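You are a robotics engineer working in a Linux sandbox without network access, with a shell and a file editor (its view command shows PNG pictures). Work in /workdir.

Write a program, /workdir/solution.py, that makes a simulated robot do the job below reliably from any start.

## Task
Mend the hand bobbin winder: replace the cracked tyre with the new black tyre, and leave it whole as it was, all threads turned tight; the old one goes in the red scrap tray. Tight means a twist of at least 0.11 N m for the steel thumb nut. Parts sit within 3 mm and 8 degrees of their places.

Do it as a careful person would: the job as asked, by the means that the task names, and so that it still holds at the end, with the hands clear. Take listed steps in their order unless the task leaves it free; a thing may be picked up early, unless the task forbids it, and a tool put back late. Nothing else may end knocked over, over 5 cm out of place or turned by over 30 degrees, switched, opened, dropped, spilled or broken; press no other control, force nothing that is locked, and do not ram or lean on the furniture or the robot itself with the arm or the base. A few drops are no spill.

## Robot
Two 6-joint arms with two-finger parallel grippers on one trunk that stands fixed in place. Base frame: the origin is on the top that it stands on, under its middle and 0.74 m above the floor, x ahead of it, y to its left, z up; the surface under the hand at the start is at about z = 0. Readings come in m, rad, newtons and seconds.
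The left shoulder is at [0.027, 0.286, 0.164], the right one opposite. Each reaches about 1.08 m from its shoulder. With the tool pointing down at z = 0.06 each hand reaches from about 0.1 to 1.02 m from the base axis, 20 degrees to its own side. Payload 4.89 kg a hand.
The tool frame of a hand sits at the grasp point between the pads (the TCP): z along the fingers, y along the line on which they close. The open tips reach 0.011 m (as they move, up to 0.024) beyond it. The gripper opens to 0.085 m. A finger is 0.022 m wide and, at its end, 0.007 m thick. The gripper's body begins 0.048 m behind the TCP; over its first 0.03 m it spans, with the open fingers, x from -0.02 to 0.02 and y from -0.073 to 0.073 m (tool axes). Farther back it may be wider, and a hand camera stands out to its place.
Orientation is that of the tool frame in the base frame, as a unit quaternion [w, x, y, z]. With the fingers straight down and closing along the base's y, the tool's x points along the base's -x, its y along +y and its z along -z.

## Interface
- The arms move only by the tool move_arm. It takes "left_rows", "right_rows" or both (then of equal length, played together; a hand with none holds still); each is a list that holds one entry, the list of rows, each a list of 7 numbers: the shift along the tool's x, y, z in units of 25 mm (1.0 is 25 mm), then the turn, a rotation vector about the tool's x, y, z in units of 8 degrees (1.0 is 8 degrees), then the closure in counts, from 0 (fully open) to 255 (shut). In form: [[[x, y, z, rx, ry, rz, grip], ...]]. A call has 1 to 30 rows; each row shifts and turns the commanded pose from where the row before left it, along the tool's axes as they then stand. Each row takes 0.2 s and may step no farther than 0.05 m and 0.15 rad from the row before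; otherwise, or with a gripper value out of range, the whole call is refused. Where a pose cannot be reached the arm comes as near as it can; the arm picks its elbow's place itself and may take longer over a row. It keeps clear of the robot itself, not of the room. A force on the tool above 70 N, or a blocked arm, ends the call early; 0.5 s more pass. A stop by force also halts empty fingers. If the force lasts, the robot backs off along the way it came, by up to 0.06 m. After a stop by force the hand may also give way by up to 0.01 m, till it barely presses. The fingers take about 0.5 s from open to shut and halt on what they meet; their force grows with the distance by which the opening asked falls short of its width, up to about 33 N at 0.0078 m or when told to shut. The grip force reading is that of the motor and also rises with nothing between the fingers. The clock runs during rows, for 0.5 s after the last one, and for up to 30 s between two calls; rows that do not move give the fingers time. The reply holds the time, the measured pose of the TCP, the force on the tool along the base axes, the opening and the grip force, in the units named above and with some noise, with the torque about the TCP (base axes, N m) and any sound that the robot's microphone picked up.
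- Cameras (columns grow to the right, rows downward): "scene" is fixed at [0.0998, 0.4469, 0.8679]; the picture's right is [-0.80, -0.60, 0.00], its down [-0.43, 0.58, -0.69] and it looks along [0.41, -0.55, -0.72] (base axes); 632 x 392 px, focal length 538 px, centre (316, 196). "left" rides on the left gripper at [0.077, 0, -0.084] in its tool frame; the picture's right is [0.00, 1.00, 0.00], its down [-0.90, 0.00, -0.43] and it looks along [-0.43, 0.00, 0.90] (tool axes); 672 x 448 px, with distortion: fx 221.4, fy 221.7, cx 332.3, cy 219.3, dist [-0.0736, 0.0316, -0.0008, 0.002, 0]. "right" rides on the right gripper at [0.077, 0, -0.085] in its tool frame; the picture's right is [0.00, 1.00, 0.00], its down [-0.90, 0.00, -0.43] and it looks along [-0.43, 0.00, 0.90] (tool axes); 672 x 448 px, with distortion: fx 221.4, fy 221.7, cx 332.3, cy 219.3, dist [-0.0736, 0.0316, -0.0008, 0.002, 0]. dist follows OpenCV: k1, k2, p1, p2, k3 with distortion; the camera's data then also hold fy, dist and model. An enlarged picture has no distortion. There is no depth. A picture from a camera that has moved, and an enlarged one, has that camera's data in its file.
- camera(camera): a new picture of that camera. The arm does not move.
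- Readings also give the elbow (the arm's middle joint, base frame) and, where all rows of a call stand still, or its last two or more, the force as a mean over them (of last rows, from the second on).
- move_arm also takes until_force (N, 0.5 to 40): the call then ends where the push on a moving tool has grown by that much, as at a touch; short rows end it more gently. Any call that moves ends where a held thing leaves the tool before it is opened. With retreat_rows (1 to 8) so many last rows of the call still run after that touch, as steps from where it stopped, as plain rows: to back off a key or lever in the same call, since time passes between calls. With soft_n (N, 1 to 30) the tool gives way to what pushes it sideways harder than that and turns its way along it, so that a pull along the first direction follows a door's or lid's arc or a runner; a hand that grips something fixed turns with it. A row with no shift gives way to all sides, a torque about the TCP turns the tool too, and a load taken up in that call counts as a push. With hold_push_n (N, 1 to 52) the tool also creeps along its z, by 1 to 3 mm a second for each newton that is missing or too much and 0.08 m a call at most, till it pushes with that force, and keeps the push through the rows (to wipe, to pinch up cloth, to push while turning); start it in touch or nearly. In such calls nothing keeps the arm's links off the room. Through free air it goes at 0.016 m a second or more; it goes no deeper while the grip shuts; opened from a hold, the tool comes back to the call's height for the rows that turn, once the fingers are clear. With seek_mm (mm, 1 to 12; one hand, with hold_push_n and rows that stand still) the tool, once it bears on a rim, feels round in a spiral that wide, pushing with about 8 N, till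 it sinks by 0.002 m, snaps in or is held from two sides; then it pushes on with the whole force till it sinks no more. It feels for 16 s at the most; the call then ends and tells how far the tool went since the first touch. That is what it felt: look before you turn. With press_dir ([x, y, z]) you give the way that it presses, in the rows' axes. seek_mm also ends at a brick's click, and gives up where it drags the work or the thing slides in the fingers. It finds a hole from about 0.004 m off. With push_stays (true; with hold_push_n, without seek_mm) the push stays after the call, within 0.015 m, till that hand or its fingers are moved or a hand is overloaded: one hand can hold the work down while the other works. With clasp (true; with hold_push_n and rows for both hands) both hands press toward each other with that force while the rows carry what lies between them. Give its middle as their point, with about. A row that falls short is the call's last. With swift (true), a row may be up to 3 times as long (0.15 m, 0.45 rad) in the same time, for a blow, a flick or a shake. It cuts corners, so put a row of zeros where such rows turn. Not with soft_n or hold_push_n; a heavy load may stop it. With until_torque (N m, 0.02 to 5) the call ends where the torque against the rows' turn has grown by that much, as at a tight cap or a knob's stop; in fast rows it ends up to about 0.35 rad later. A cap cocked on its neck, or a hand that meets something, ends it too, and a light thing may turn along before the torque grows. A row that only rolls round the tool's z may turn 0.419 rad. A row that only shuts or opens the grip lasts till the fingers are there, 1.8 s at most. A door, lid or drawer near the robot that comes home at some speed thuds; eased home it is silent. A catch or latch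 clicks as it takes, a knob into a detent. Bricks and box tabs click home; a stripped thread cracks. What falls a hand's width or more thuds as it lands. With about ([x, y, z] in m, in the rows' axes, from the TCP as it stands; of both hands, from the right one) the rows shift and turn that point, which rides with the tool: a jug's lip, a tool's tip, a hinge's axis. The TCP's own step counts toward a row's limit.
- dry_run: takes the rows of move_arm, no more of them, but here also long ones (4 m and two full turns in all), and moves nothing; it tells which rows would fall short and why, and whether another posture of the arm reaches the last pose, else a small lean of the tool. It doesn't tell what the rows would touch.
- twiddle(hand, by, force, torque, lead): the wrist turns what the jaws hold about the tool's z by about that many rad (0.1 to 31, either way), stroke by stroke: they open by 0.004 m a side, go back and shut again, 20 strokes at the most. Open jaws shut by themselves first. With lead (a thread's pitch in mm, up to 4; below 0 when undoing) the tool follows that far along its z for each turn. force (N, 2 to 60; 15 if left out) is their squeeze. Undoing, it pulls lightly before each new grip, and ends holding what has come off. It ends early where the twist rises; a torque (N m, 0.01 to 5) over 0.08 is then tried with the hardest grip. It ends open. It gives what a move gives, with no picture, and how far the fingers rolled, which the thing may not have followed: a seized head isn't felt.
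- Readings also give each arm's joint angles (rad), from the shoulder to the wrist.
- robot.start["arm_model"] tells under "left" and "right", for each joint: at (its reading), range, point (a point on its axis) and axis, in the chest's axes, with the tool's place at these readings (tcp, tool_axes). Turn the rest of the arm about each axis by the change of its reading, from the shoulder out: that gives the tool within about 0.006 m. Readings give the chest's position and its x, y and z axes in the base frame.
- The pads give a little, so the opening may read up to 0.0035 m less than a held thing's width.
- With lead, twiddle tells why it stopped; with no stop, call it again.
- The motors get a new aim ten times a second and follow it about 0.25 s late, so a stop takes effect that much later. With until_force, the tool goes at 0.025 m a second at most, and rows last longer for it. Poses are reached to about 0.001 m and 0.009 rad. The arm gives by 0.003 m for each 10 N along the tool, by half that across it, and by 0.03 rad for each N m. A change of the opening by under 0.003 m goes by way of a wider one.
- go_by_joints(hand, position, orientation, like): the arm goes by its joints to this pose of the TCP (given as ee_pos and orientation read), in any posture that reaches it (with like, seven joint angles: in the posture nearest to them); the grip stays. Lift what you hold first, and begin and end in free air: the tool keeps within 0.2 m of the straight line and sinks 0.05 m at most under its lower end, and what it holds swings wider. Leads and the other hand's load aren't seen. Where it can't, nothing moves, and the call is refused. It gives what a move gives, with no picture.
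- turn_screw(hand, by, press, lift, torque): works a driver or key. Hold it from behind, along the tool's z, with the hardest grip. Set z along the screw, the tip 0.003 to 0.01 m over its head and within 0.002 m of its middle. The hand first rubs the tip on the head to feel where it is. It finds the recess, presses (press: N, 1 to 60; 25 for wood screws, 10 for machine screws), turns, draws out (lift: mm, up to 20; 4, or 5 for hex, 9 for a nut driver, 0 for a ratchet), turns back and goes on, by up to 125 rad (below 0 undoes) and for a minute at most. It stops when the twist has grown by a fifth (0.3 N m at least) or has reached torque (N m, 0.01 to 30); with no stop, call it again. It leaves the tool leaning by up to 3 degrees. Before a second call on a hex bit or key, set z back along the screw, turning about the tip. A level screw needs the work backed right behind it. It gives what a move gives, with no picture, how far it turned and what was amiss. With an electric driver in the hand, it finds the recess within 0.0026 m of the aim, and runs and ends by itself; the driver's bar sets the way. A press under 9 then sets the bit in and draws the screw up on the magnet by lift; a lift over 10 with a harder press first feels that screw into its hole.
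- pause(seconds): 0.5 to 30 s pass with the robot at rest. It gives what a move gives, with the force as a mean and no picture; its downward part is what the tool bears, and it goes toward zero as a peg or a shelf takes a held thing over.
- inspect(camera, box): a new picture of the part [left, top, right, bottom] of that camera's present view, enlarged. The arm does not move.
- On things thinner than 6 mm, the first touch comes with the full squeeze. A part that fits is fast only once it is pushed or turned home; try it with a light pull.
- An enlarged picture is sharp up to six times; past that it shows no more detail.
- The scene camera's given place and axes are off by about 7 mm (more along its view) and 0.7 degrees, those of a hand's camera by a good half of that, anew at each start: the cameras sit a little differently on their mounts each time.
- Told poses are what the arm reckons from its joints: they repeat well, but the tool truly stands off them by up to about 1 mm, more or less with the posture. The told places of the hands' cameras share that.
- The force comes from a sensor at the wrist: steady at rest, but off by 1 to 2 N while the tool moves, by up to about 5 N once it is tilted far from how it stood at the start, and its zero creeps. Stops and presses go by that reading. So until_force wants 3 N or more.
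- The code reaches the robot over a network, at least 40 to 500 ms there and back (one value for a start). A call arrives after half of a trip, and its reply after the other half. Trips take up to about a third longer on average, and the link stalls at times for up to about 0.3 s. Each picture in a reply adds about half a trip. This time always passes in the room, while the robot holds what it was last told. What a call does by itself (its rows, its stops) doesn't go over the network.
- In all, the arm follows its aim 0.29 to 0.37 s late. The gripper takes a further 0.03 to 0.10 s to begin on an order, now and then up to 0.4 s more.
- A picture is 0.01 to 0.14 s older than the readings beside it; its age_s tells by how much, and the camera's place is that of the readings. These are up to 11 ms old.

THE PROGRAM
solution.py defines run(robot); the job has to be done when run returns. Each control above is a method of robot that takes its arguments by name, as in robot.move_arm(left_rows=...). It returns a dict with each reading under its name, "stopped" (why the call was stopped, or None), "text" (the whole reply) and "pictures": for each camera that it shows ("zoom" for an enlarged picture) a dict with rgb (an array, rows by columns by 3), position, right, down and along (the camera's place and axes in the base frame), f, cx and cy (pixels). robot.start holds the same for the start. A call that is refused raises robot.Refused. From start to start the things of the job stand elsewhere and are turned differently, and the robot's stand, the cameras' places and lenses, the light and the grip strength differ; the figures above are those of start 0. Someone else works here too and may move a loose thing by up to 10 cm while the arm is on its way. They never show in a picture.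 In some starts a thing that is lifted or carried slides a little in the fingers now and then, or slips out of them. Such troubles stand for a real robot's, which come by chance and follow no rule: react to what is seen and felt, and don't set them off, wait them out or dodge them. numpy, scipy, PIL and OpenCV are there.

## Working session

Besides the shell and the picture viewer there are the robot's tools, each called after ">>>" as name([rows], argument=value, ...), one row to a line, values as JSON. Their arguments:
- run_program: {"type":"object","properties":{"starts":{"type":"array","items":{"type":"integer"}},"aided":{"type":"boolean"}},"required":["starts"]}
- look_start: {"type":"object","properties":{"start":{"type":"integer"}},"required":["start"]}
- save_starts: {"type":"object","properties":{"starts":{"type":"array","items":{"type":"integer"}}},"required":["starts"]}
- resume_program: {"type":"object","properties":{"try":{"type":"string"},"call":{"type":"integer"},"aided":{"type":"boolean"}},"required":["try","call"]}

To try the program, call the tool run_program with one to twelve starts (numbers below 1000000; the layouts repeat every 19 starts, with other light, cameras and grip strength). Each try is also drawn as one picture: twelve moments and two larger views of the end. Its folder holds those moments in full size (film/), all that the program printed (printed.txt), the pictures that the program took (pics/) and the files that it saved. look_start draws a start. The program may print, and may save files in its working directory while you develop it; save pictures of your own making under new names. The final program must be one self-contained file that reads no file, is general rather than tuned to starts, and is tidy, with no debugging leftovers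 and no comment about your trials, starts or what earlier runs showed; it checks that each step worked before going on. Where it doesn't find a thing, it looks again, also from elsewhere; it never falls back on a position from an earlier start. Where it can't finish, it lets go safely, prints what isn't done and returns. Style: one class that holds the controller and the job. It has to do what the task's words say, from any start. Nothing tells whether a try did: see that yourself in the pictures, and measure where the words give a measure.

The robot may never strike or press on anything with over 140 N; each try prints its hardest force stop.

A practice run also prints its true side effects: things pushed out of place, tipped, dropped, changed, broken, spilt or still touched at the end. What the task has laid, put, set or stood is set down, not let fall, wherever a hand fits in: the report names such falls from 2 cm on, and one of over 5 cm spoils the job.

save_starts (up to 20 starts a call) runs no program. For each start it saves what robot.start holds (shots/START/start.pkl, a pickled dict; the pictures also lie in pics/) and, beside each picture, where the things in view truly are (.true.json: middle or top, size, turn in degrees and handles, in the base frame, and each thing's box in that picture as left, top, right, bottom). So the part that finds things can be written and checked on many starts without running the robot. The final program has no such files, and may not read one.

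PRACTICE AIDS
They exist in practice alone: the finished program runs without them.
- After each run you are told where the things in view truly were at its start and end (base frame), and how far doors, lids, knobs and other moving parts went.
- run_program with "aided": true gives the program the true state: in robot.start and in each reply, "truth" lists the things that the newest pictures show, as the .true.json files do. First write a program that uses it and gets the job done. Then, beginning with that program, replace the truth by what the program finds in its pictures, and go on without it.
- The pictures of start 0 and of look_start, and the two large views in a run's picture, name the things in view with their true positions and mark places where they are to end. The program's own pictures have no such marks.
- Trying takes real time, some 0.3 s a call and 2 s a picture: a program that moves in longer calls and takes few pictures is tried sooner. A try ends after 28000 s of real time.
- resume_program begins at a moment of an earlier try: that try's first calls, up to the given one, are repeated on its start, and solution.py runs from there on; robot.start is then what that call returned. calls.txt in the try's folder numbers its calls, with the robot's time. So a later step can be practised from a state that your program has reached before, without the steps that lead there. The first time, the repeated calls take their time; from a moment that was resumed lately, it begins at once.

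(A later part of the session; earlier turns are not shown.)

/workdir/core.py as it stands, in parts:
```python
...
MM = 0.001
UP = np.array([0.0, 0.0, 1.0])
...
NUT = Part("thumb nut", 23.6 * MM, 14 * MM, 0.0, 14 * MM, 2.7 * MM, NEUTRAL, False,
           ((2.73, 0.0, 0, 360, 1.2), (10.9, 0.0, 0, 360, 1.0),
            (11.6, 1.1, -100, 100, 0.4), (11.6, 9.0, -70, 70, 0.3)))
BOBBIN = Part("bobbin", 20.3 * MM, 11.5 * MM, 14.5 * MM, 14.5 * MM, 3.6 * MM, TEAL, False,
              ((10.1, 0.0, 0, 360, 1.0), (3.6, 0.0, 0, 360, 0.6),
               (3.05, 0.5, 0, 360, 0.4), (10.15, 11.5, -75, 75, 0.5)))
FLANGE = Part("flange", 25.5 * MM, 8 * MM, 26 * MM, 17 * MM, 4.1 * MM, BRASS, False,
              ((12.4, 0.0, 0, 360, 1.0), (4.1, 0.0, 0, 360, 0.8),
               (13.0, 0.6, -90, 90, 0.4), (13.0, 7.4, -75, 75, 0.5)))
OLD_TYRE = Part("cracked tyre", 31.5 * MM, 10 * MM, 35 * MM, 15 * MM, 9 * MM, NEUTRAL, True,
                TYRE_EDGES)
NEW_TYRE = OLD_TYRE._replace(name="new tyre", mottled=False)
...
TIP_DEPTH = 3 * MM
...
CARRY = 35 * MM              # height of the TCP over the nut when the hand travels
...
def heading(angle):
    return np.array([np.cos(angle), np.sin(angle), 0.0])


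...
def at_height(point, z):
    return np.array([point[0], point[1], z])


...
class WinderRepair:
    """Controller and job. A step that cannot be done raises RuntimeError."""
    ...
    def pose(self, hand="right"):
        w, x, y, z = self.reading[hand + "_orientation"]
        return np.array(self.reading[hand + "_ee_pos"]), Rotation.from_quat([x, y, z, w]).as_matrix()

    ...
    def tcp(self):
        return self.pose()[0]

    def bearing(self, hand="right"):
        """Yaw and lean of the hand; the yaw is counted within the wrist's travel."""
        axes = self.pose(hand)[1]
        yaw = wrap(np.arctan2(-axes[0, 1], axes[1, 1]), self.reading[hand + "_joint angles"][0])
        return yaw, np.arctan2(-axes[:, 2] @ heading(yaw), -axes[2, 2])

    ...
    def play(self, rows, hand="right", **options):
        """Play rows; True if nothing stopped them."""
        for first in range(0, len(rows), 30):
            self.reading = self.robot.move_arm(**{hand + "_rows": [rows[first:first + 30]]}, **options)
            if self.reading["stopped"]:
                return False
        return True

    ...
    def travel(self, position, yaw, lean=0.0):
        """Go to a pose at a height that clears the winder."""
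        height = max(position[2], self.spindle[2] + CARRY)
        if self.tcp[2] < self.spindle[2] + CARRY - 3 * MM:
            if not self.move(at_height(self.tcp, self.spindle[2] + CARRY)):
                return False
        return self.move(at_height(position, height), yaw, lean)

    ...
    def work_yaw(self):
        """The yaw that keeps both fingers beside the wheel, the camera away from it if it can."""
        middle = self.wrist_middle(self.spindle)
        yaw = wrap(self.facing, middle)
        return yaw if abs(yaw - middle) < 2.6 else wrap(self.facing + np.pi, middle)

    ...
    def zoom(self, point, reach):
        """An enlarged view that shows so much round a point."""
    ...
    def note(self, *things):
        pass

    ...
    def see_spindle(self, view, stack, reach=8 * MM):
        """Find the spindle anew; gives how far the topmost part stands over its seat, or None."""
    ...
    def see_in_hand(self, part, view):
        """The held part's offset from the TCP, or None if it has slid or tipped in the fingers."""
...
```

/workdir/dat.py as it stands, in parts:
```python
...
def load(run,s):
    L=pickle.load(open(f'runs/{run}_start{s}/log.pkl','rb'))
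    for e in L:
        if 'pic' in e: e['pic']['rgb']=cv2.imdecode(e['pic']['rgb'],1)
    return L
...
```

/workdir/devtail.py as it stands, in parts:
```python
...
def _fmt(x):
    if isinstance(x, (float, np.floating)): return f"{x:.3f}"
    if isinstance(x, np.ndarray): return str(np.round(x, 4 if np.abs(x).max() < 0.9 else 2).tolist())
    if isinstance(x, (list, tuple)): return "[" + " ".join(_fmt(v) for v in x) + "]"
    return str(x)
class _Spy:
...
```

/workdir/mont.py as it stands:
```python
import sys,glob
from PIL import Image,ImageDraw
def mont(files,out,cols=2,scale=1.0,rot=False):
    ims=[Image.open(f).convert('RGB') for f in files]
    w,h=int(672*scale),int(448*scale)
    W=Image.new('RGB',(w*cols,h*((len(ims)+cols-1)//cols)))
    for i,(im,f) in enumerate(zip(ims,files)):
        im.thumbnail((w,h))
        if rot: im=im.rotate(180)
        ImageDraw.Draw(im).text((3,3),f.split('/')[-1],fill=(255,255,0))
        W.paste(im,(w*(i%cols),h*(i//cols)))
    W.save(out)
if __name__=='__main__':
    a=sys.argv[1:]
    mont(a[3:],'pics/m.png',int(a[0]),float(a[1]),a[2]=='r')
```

```bash
cd /workdir && sed -n '100,104p;107p' runs/011_start5/calls.txt | cut -c1-420; python3 - <<'E'
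import json,glob
S={}
for s in range(19):
    for f in glob.glob(f'shots/{s}/pics/*.true.json'):
        for t in json.load(open(f)) if isinstance(json.load(open(f)),list) else json.load(open(f))['things']:
            if t['name']=='red scrap tray': S[s]=t['centre'][:2]
print(S)
E
grep -B9 -A1 'threaded' runs/011_start9/log.txt | grep -E 'move_arm|threaded' | cut -c1-200 | sed -n '20,60p'; ls runs/011_start5/film; python3 mont.py 2 1.0 n runs/011_start5/film/11*.png runs/011_start5/pics/108*.png
```

```text
100 343.0 s move_arm
101 344.3 s move_arm
102 345.5 s move_arm
103 346.8 s move_arm
104 348.8 s move_arm
107 355.9 s move_arm
{0: [0.393, 0.24], 1: [0.343, 0.29], 2: [0.343, 0.34], 3: [0.393, 0.14], 4: [0.343, 0.19], 5: [0.243, 0.24], 6: [0.293, 0.24], 7: [0.393, 0.14], 8: [0.343, 0.24], 9: [0.293, 0.24], 10: [0.293, 0.24], 11: [0.393, 0.14], 12: [0.343, 0.24], 13: [0.343, 0.19], 14: [0.343, 0.19], 15: [0.343, 0.24], 16: [0.343, 0.29], 17: [0.343, 0.14], 18: [0.343, 0.19]}
  #277 move_arm t=610.7 n=30 p=[0.273, -0.0378, 0.0602] j7=-0.822 F=[0.7, -0.3, 0.5] Tz=0.02 gap=0.0316
  #278 move_arm t=612.2 n=2 p=[0.273, -0.0378, 0.0598] j7=-0.822 F=[0.8, 0.0, 0.8] Tz=0.03 gap=0.0316 STOP stopped in row 2 (right hand): the force on the tool changed by as much as was asked; the com
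612s threaded new tyre [0.4112, 0.1463, -0.2] [0.800 0.000 0.800]
  #279 move_arm t=613.6 n=1 p=[0.273, -0.0378, 0.0598] j7=-0.822 F=[0.8, -0.2, 0.7] Tz=0.02 gap=0.0415
  #299 move_arm t=644.3 n=2 p=[0.2723, -0.0377, 0.1076] j7=-0.822 F=[0.4, 0.5, 0.3] Tz=-0.01 gap=0.0249
  #300 move_arm t=645.8 n=2 p=[0.2731, -0.037, 0.1057] j7=-0.824 F=[0.8, 0.3, 0.4] Tz=0.0 gap=0.0249
  #301 move_arm t=647.2 n=2 p=[0.2731, -0.037, 0.1045] j7=-0.827 F=[0.5, 0.2, 0.5] Tz=0.02 gap=0.0249
  #302 move_arm t=648.7 n=2 p=[0.2722, -0.0375, 0.1051] j7=-0.822 F=[0.6, -0.2, 0.1] Tz=0.01 gap=0.0249
  #303 move_arm t=650.2 n=2 p=[0.2733, -0.0369, 0.105] j7=-0.824 F=[0.8, -0.6, -0.1] Tz=0.0 gap=0.0249
  #304 move_arm t=652.2 n=25 p=[0.2731, -0.037, 0.1006] j7=-0.824 F=[0.6, -0.2, 0.6] Tz=0.01 gap=0.0249 STOP stopped in row 5 (right hand): the force on the tool changed by as much as was asked; the c
652s threaded flange [0.4, 0.07, 29.6] [0.600 -0.200 0.600]
  #327 move_arm t=687.9 n=6 p=[0.2729, -0.0228, 0.1231] j7=-0.798 F=[1.2, -0.5, -0.4] Tz=-0.01 gap=0.0249
  #329 move_arm t=690.2 n=2 p=[0.273, -0.0371, 0.1081] j7=-0.822 F=[0.6, 0.0, -0.1] Tz=0.01 gap=0.0249
  #330 move_arm t=691.7 n=2 p=[0.2722, -0.0375, 0.1049] j7=-0.827 F=[1.3, 0.2, 0.0] Tz=0.01 gap=0.0249
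  #331 move_arm t=693.1 n=2 p=[0.2729, -0.0372, 0.1049] j7=-0.827 F=[0.7, -0.2, 0.3] Tz=0.01 gap=0.0249
  #332 move_arm t=694.6 n=2 p=[0.2728, -0.0372, 0.1049] j7=-0.827 F=[0.9, -0.1, 0.0] Tz=0.01 gap=0.0249
  #333 move_arm t=696.5 n=24 p=[0.273, -0.0373, 0.1018] j7=-0.827 F=[0.1, -1.0, 0.4] Tz=0.01 gap=0.0249 STOP stopped in row 4 (right hand): the force on the tool changed by as much as was asked; the c
696s threaded flange [0.45, -0.15, 30.8] [0.100 -1.000 0.400]
  #355 move_arm t=730.9 n=6 p=[0.2729, -0.0227, 0.1231] j7=-0.798 F=[1.1, -0.5, -0.2] Tz=0.01 gap=0.0249
  #357 move_arm t=733.2 n=2 p=[0.2726, -0.038, 0.1079] j7=-0.824 F=[1.2, -0.1, -0.1] Tz=0.01 gap=0.0249
  #358 move_arm t=734.7 n=2 p=[0.2728, -0.038, 0.1047] j7=-0.829 F=[0.8, 0.3, -0.1] Tz=0.02 gap=0.0249
  #359 move_arm t=736.2 n=2 p=[0.2721, -0.0369, 0.1048] j7=-0.82 F=[0.9, -0.6, 0.0] Tz=0.02 gap=0.0249
  #360 move_arm t=737.6 n=2 p=[0.2725, -0.0378, 0.1056] j7=-0.824 F=[1.2, 0.2, -0.3] Tz=-0.01 gap=0.0249
  #361 move_arm t=743.7 n=25 p=[0.2729, -0.038, 0.0711] j7=-0.831 F=[0.5, 0.1, 0.7] Tz=0.01 gap=0.0249 STOP stopped in row 25 (right hand): the force on the tool changed by as much as was asked; the c
744s threaded flange [0.4821, -0.2584, 0.1001] [0.500 0.100 0.700]
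  #362 move_arm t=745.1 n=1 p=[0.2729, -0.038, 0.0711] j7=-0.831 F=[0.6, -0.2, 0.8] Tz=0.0 gap=0.036
  #375 move_arm t=765.0 n=6 p=[0.2149, -0.1577, 0.0551] j7=-0.702 F=[0.7, -0.2, -1.0] Tz=-0.01 gap=0.0203
  #376 move_arm t=766.7 n=3 p=[0.2149, -0.1577, 0.1153] j7=-0.702 F=[1.0, -0.2, -0.4] Tz=-0.01 gap=0.0203
  #377 move_arm t=769.0 n=6 p=[0.2741, -0.0225, 0.1219] j7=-0.794 F=[0.8, -0.4, 0.0] Tz=0.01 gap=0.0203
  #379 move_arm t=771.3 n=2 p=[0.2723, -0.0378, 0.1094] j7=-0.815 F=[0.5, -0.4, 0.2] Tz=0.0 gap=0.0203
  #380 move_arm t=772.8 n=2 p=[0.2731, -0.0372, 0.1066] j7=-0.815 F=[0.3, -0.3, 0.5] Tz=0.02 gap=0.0203
  #381 move_arm t=776.5 n=20 p=[0.2734, -0.0371, 0.0907] j7=-0.822 F=[0.0, -0.7, 0.4] Tz=-0.01 gap=0.0203 STOP stopped in row 14 (right hand): the force on the tool changed by as much as was asked; th
776s threaded bobbin [0.57, 0.09, 10.7] [0.000 -0.700 0.400]
  #403 move_arm t=809.7 n=5 p=[0.2141, -0.1569, 0.0555] j7=-0.7 F=[0.8, -0.2, -0.6] Tz=-0.03 gap=0.0203
  #404 move_arm t=811.4 n=3 p=[0.2139, -0.1569, 0.115] j7=-0.7 F=[0.4, -0.1, -0.9] Tz=-0.01 gap=0.0203
  #405 move_arm t=813.7 n=6 p=[0.2737, -0.0229, 0.1228] j7=-0.785 F=[1.0, -0.4, -0.2] Tz=-0.02 gap=0.0203
  #407 move_arm t=816.0 n=2 p=[0.2723, -0.0361, 0.1093] j7=-0.806 F=[0.9, 0.2, -0.1] Tz=0.0 gap=0.0203
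  #408 move_arm t=817.5 n=2 p=[0.2725, -0.0362, 0.1064] j7=-0.812 F=[0.6, -0.1, 0.6] Tz=0.0 gap=0.0203
  #409 move_arm t=820.7 n=19 p=[0.2731, -0.0366, 0.0928] j7=-0.808 F=[0.4, -0.9, 0.7] Tz=0.01 gap=0.0203 STOP stopped in row 11 (right hand): the force on the tool changed by as much as was asked; the
821s threaded bobbin [0.61, -0.34, 12.8] [0.400 -0.900 0.700]
  #435 move_arm t=860.6 n=2 p=[0.2732, -0.038, 0.109] j7=-0.819 F=[0.8, -0.2, -0.1] Tz=0.0 gap=0.0203
00_0s.png
01_16s.png
02_33s.png
03_39s.png
04_49s.png
05_62s.png
06_145s.png
07_267s.png
08_299s.png
09_316s.png
10_353s.png
11_373s.pngTraceback (most recent call last):
  File "/workdir/mont.py", line 15, in <module>
    mont(a[3:],'pics/m.png',int(a[0]),float(a[1]),a[2]=='r')
    ~~~~^^^^^^^^^^^^^^^^^^^^^^^^^^^^^^^^^^^^^^^^^^^^^^^^^^^^
  File "/workdir/mont.py", line 4, in mont
    ims=[Image.open(f).convert('RGB') for f in files]
         ~~~~~~~~~~^^^
    fp = builtins.open(filename, "rb")
FileNotFoundError: [Errno 2] No such file or directory: 'runs/011_start5/pics/108*.png'
```

View /workdir/pics/m.png

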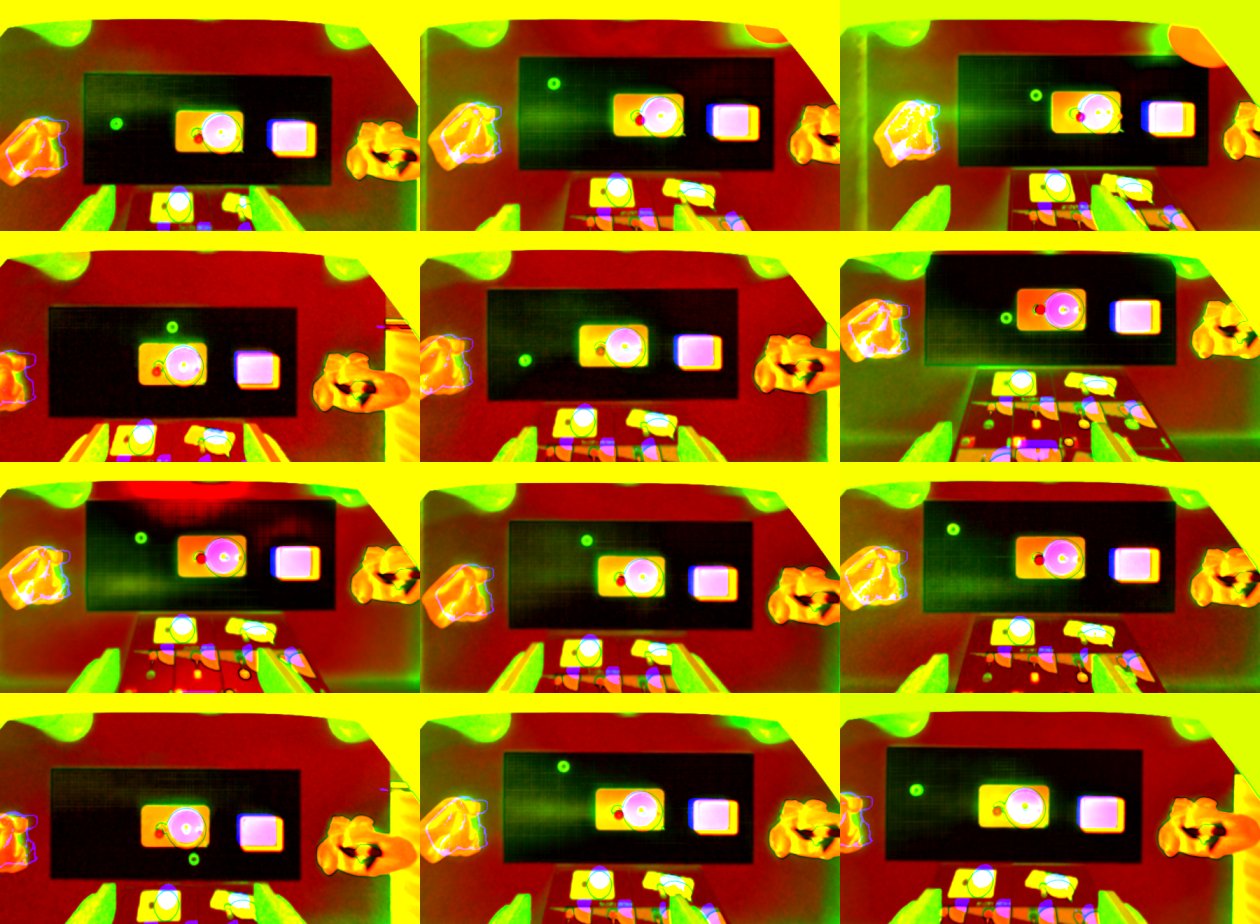

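```bash
cd /workdir && grep -n -E 'twiddle' -A2 runs/011_start9/log.txt | cut -c1-170 | head -8; grep twiddle runs/011_start9/calls.txt; grep -m1 'stopped in row' runs/011_start9/log.txt | cut -c100-600
cat > mkres.py <<'E'
"""usage: mkres.py run_dir call exp.py  -> solution.py that restores the job's state as of the last picture before that call"""
import sys,pickle,base64
run,call,exp=sys.argv[1],int(sys.argv[2]),sys.argv[3]
S=pickle.load(open(f'runs/{run}/states.pkl','rb')); k=max(n for n in S if n<=call); st=S[k]
start=pickle.load(open('shots/0/start.pkl','rb'))
lens=dict(start['pictures']['right']); lens['rgb']=None
blob=base64.b64encode(pickle.dumps(dict(state=st,lens=lens,arm_model=start['arm_model']))).decode()
src=open('core.py').read()+open('devtail.py').read()+f'''
import base64 as _b64
_BLOB=_pickle.loads(_b64.b64decode("{blob}"))
PARTS={{p.name:p for p in (NUT,BOBBIN,FLANGE,OLD_TYRE,NEW_TYRE)}}
def restore(robot):
    spy=_Spy(robot); spy.start=dict(robot.start); spy.start['arm_model']=_BLOB['arm_model']
    lens=dict(_BLOB['lens']); lens['rgb']=np.zeros((448,672,3),np.uint8); spy.start['pictures']=dict(right=lens)
    st=dict(_BLOB['state'])
    if 'right_ee_pos' not in spy.start: spy.start.update(st['reading'])
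    WinderRepair.note = lambda self, *a: spy.f.write(f"{{spy.t:.0f}}s " + " ".join(_fmt(v) for v in a) + "\\n")
    job=WinderRepair(spy); spy.job=job
    st['stack']=[PARTS[n] for n in st['stack']]; st['places']={{PARTS[n]:t for n,t in st['places'].items()}}; st['held']=PARTS.get(st['held']); st.pop('reading')
    vars(job).update(st)
    return job,spy
def run(robot):
    job,spy=restore(robot)
    try: experiment(job,spy)
    except Exception: print(_tb.format_exc()[-900:])
    _pickle.dump(spy.states, open("states.pkl", "wb"))
'''+open(exp).read()
open('solution.py','w').write(src); print('state from call',k,st['stack'],st['places'])
E
cat > e10.py <<'E'
def experiment(J,spy):
    J.closure['right']=255; J.stack=[OLD_TYRE,FLANGE,BOBBIN]; part=NUT
    yaw=J.work_yaw(); rng=np.random.default_rng(1)
    def shift(d,n=1,**kw):
        a=J.pose()[1].T@d/n/0.025
        return J.play([[*a.tolist(),0,0,0,255]]*n,**kw)
    def home(p,tag=None):
        errs=[]
        for i in range(5):
            e=p-J.tcp; errs.append(e[:2]/MM)
            if i and np.linalg.norm(e[:2])<0.15*MM: break
            if i<4: shift(e if i==0 else at_height(e,0),max(1,int(np.linalg.norm(e)/0.008)+1))
        if tag: J.note(tag,[np.round(e,1) for e in errs])
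    def look():
        J.travel(J.spindle+(CARRY+8*MM)*UP+0.015*heading(yaw),yaw)
        v=J.zoom(J.spindle,0.042); off=J.see_in_hand(part,v); J.see_spindle(v,J.stack); return J.spindle-off
    aim=look(); entry=aim[2]-TIP_DEPTH+part.height
    for k in range(8): home(at_height(aim+np.r_[rng.uniform(-1,1,2),0]*MM,entry+3*MM),'home')
    def trial(tag,o,fn):
        shift(at_height(aim+o*MM,entry+7*MM)-J.tcp,3)
        home(at_height(aim+o*MM,entry+2*MM)); a=J.tcp-at_height(aim,entry); t=spy.t
        fn(); J.note('TRIAL',tag,np.round(a/MM,1),'->',np.round((J.tcp-at_height(aim,entry))/MM,1),J.reading['right_ft_force'],spy.t-t,np.degrees(J.bearing()),(J.reading['stopped'] or '')[:260] if 'seek' in tag or 'soft' in tag else '')
        shift((entry+4*MM-J.tcp[2])*UP,3)
    X,Y=np.eye(3)[:2]
    for o in (0*X,0.5*X,-0.5*X,0.5*Y,-0.5*Y,1*X,-1*X,1*Y,-1*Y): trial('f4',o,lambda:shift(-0.011*UP,8,until_force=4))
    aim=look()
    for o in (0.8*X,-0.8*X,0.8*Y,-0.8*Y): trial('f12',o,lambda:shift(-0.012*UP,8,until_force=12))
    aim=look()
    for o in (0.8*X,-0.8*X,0.8*Y,-0.8*Y): trial('soft',o,lambda:shift(-0.011*UP,8,until_force=8,soft_n=1.5))
    aim=look()
    def seek():
        shift(-0.006*UP,4,until_force=3)
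        J.play([[0]*6+[255]]*5,hold_push_n=5,seek_mm=2.5)
    for o in (0.8*X,-0.8*X,0.8*Y,-0.8*Y,1.6*X,-1.6*Y,0*X): trial('seek',o,seek)
    look()
E
```

```text
64:  #52 twiddle t=157.4 n= p=[0.2734, -0.0373, 0.0954] j7=-2.594 F=[0.2, -0.3, 0.2] Tz=0.01 gap=0.036 rolled -14.329
65:  #53 twiddle t=220.7 n= p=[0.2728, -0.0372, 0.0971] j7=-2.585 F=[0.1, 0.2, 0.3] Tz=0.01 gap=0.0368 rolled -12.566
66:  #54 twiddle t=280.5 n= p=[0.2733, -0.0369, 0.1038] j7=-2.58 F=[0.5, 0.3, -0.5] Tz=0.0 gap=0.0241 STOP it has come off its thread and is still held rolled -12.566
67-  #55 move_arm t=281.8 n=1 p=[0.2733, -0.0369, 0.1038] j7=-2.58 F=[0.3, 0.3, -0.5] Tz=0.01 gap=0.0241
68-  #56 move_arm t=283.5 n=3 p=[0.2728, -0.0371, 0.1154] j7=-2.585 F=[0.8, -0.2, -0.2] Tz=-0.01 gap=0.0241
52 157.4 s twiddle
53 220.7 s twiddle
54 280.5 s twiddle
 STOP stopped in row 10 (right hand): the force on the tool changed by as much as was asked; the commanded pose now lies on the row's line, as far along as the tool got
```

```bash
cd /workdir && python3 mkres.py 011_start9 56 e10.py
```

```text
state from call 44 ['cracked tyre', 'flange', 'bobbin', 'thumb nut'] {'new tyre': array([ 0.19545001, -0.27298996,  0.01950003])}
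```

>>> resume_program(try="011_start9", call=56, aided=true)

```text
start 9: the program ran to its end; ended at 635 s after 215 calls; force stops 0; side effects: bw nut is still touched; picture: runs/012_start9/film.png
truly, at the start (base frame, m): drive wheel middle [0.273, 0.03, 0.054], turned -90.0 degrees; black tyre middle [0.195, -0.272, 0.014], turned 45.0 degrees; brass flange middle [0.273, -0.036, 0.05], turned -90.0 degrees; teal bobbin middle [0.273, -0.036, 0.059], turned -90.0 degrees; axle cap middle [0.273, 0.03, 0.058], turned -90.0 degrees; steel thumb nut middle [0.273, -0.036, 0.073], turned -90.0 degrees; cracked tyre middle [0.273, -0.037, 0.04], turned -90.0 degrees; scrap top [0.293, 0.24, 0.013], turned -90.0 degrees; hand winder leaflet middle [0.541, 0.0, 0.133], turned -90.0 degrees; hand winder base middle [0.273, 0.0, 0.043], turned -90.0 degrees; cream project board middle [0.273, 0.0, 0.005], turned -90.0 degrees; pink baby t-shirt middle [0.327, -0.497, 0.033], its own corners (two of the hem, then the upper outer ends) [[0.361, -0.473, 0.007], [0.377, -0.539, 0.002], [0.363, -0.559, 0.001], [0.259, -0.442, 0.001]], the middle of its top edge [0.347, -0.535, 0.041], 21% lying open; red scrap tray middle [0.293, 0.24, 0.02], turned -90.0 degrees
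truly, at the end (base frame, m): drive wheel middle [0.271, 0.027, 0.054], turned -92.0 degrees; black tyre middle [0.195, -0.272, 0.014], turned 45.0 degrees; brass flange middle [0.269, -0.039, 0.05], turned -92.0 degrees; teal bobbin middle [0.269, -0.039, 0.059], turned -92.0 degrees; axle cap middle [0.271, 0.027, 0.058], turned -92.0 degrees; steel thumb nut middle [0.271, -0.024, 0.102], turned -75.0 degrees; cracked tyre middle [0.269, -0.039, 0.04], turned -92.0 degrees; scrap top [0.293, 0.24, 0.013], turned -90.0 degrees; hand winder base middle [0.271, -0.003, 0.043], turned -92.0 degrees; cream project board middle [0.273, 0.0, 0.005], turned -90.0 degrees; hand winder leaflet middle [0.541, 0.0, 0.133], turned -90.0 degrees; red scrap tray middle [0.293, 0.24, 0.02], turned -90.0 degrees
```

```bash
cd /workdir; grep -v '^  #' runs/012_start9/log.txt | cut -c1-400
```

```text
287s in hand thumb nut [0.6045, -0.6357, -0.0018] 0.397 0.000 [0.3966, 0.3489, 0.3582, 0.3001, 0.2706, 0.2647, 0.2287]
287s spindle [cracked tyre flange bobbin] [0.2735, -0.0376, 0.08] 0.481 0.459 0.574 0.000
294s home [[-1.3, -13.7] [0.5, -0.4] [-0.9, 0.0] [0.5, -0.2] [0.5, -0.2]]
299s home [[-0.2, -0.2] [-0.8, 0.6] [-0.3, -0.5] [0.5, 0.1] [0.5, 0.1]]
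304s home [[0.8, -0.9] [-0.8, 0.1] [0.8, -0.3] [-0.7, 0.3] [0.9, -0.0]]
309s home [[2.0, -0.0] [-0.8, -0.5] [0.2, 0.3] [0.2, 0.3] [0.2, 0.3]]
314s home [[-0.4, -0.5] [-0.4, -0.6] [-0.1, 0.9] [-0.4, -0.7] [0.4, 0.1]]
319s home [[0.8, 1.1] [-0.1, 0.6] [0.4, -0.5] [0.4, -0.5] [-1.1, -0.1]]
324s home [[-1.9, 0.4] [0.7, 0.6] [-0.3, 0.1] [-0.3, 0.1] [0.2, -1.0]]
329s home [[0.1, -1.7] [0.2, 1.2] [-0.4, -0.5] [-0.4, -0.4] [0.6, 0.1]]
335s TRIAL f4 [-0.0, -0.0, 2.5] -> [-0.3, -0.5, -6.2] [0.800 0.200 0.700] 2.500 [90.0, 0.08] 
345s TRIAL f4 [0.3, -0.1, 2.0] -> [0.1, -0.0, -1.6] [0.300 -0.300 0.300] 2.100 [90.0, 0.0] 
356s TRIAL f4 [-0.4, -0.2, 2.0] -> [-0.4, 0.4, -1.7] [1.000 -0.200 0.900] 2.100 [90.0, 0.08] 
366s TRIAL f4 [0.3, 1.1, 2.4] -> [0.3, 1.0, -1.1] [0.700 -0.400 0.800] 2.000 [90.0, 0.08] 
377s TRIAL f4 [0.4, -1.1, 2.6] -> [-0.3, -0.6, -6.0] [0.300 0.600 0.800] 2.500 [90.0, 0.0] 
388s TRIAL f4 [1.0, -0.4, 2.4] -> [0.7, -0.6, -1.3] [-0.700 0.000 0.500] 1.900 [90.0, 0.0] 
398s TRIAL f4 [-0.9, -0.5, 2.2] -> [-0.6, -0.6, -6.1] [0.000 -0.400 1.000] 2.500 [90.0, 0.0] 
409s TRIAL f4 [-0.7, 1.1, 1.4] -> [-0.6, 0.6, -1.0] [0.400 -0.500 0.500] 1.800 [90.0, 0.08] 
419s TRIAL f4 [0.1, -1.3, 2.5] -> [-0.2, -1.1, -2.2] [-0.300 0.400 -0.600] 2.000 [90.0, 0.0] 
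424s in hand thumb nut [0.86, -0.71, -0.002] 0.370 0.000 [0.3703, 0.324, 0.3563, 0.2795, 0.2758, 0.2421, 0.2417]
424s spindle [cracked tyre flange bobbin] [0.2726, -0.0381, 0.08] 0.490 0.426 0.608 0.000
430s TRIAL f12 [0.8, -0.1, 2.2] -> [0.3, -0.5, -6.1] [0.400 -0.200 0.900] 2.500 [90.0, 0.0] 
441s TRIAL f12 [-0.8, -0.2, 2.1] -> [-0.4, -0.3, -5.9] [0.700 0.200 1.300] 2.500 [90.0, 0.24] 
452s TRIAL f12 [-0.4, 0.9, 1.9] -> [-0.3, -0.1, -5.9] [0.900 0.000 1.100] 3.000 [89.92, 0.24] 
463s TRIAL f12 [-0.3, -1.0, 2.6] -> [-0.6, -0.7, -6.0] [0.200 0.200 0.100] 2.500 [90.32, 0.08] 
468s in hand thumb nut [1.8, -0.57, -0.02] 0.363 0.000 [0.3632, 0.3084, 0.3485, 0.2598, 0.2583, 0.2203, 0.2467]
468s spindle [cracked tyre flange bobbin] [0.2719, -0.0387, 0.08] 0.492 0.429 0.621 0.000
477s TRIAL soft [1.2, 0.5, 1.5] -> [0.9, -0.0, -1.0] [-0.100 -0.400 0.600] 2.000 [89.92, -0.24] stopped in row 6 (right hand): the force on the tool changed by as much as was asked; the commanded pose now lies on the row's line, as far along as the tool got
488s TRIAL soft [-1.5, -0.0, 2.2] -> [-0.5, -0.8, -6.0] [0.900 0.400 0.800] 2.400 [89.84, -0.32] stopped in row 8 (right hand): the force on the tool changed by as much as was asked; the commanded pose now lies on the row's line, as far along as the tool got
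499s TRIAL soft [0.6, -0.0, 2.3] -> [0.0, -0.0, -1.3] [-0.800 -0.200 1.000] 2.100 [89.84, -0.24] stopped in row 6 (right hand): the force on the tool changed by as much as was asked; the commanded pose now lies on the row's line, as far along as the tool got
509s TRIAL soft [0.0, -0.0, 2.7] -> [0.1, -0.2, -1.4] [-0.600 -0.600 0.800] 2.100 [89.84, -0.24] stopped in row 6 (right hand): the force on the tool changed by as much as was asked; the commanded pose now lies on the row's line, as far along as the tool got
514s in hand thumb nut [1.61, -0.75, 0.01] 0.371 0.000 [0.3713, 0.3145, 0.3715, 0.2633, 0.2783, 0.2182, 0.2322]
514s spindle [cracked tyre flange bobbin] [0.2716, -0.0387, 0.08] 0.492 0.423 0.645 0.000
530s TRIAL seek [0.4, 0.2, 2.4] -> [0.2, -0.4, -6.1] [1.200 0.900 1.000] 7.900 [89.11, 0.33] stopped in row 5 (right hand): it sank and bears again, or is held from two sides; the commanded pose is now the measured one
546s TRIAL seek [-1.2, 0.2, 2.0] -> [0.1, -0.6, -6.0] [0.400 -0.200 0.900] 7.600 [87.73, 0.18] stopped in row 5 (right hand): it sank and bears again, or is held from two sides; the commanded pose is now the measured one
562s TRIAL seek [-0.6, 0.6, 2.5] -> [-0.4, -0.3, -6.2] [1.000 0.000 0.700] 7.800 [87.24, 0.51] stopped in row 5 (right hand): it sank and bears again, or is held from two sides; the commanded pose is now the measured one
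577s TRIAL seek [0.3, -1.2, 1.7] -> [-0.6, -0.6, -6.3] [1.300 0.000 0.800] 6.700 [87.08, 0.42] stopped in row 5 (right hand): it sank and bears again, or is held from two sides; the commanded pose is now the measured one
595s TRIAL seek [1.2, -0.2, 2.0] -> [-1.2, -1.2, -5.9] [1.000 -0.100 1.300] 9.400 [86.43, 0.41] stopped in row 5 (right hand): it sank and bears again, or is held from two sides; the commanded pose is now the measured one
614s TRIAL seek [0.2, -1.3, 1.5] -> [-1.0, -1.5, -6.2] [1.200 -0.500 0.800] 10.400 [85.87, 0.16] stopped in row 5 (right hand): it sank and bears again, or is held from two sides; the commanded pose is now the measured one
629s TRIAL seek [0.2, 0.9, 1.5] -> [-1.0, -1.6, -6.0] [1.300 0.500 0.500] 7.400 [85.79, 0.08] stopped in row 5 (right hand): it sank and bears again, or is held from two sides; the commanded pose is now the measured one
634s in hand thumb nut [1.76, -0.53, 0.0] 0.366 0.000 [0.3664, 0.3098, 0.3355, 0.2544, 0.2548, 0.2175, 0.2208]
634s spindle [cracked tyre flange bobbin] [0.2702, -0.0398, 0.08] 0.503 0.434 0.644 0.000
```

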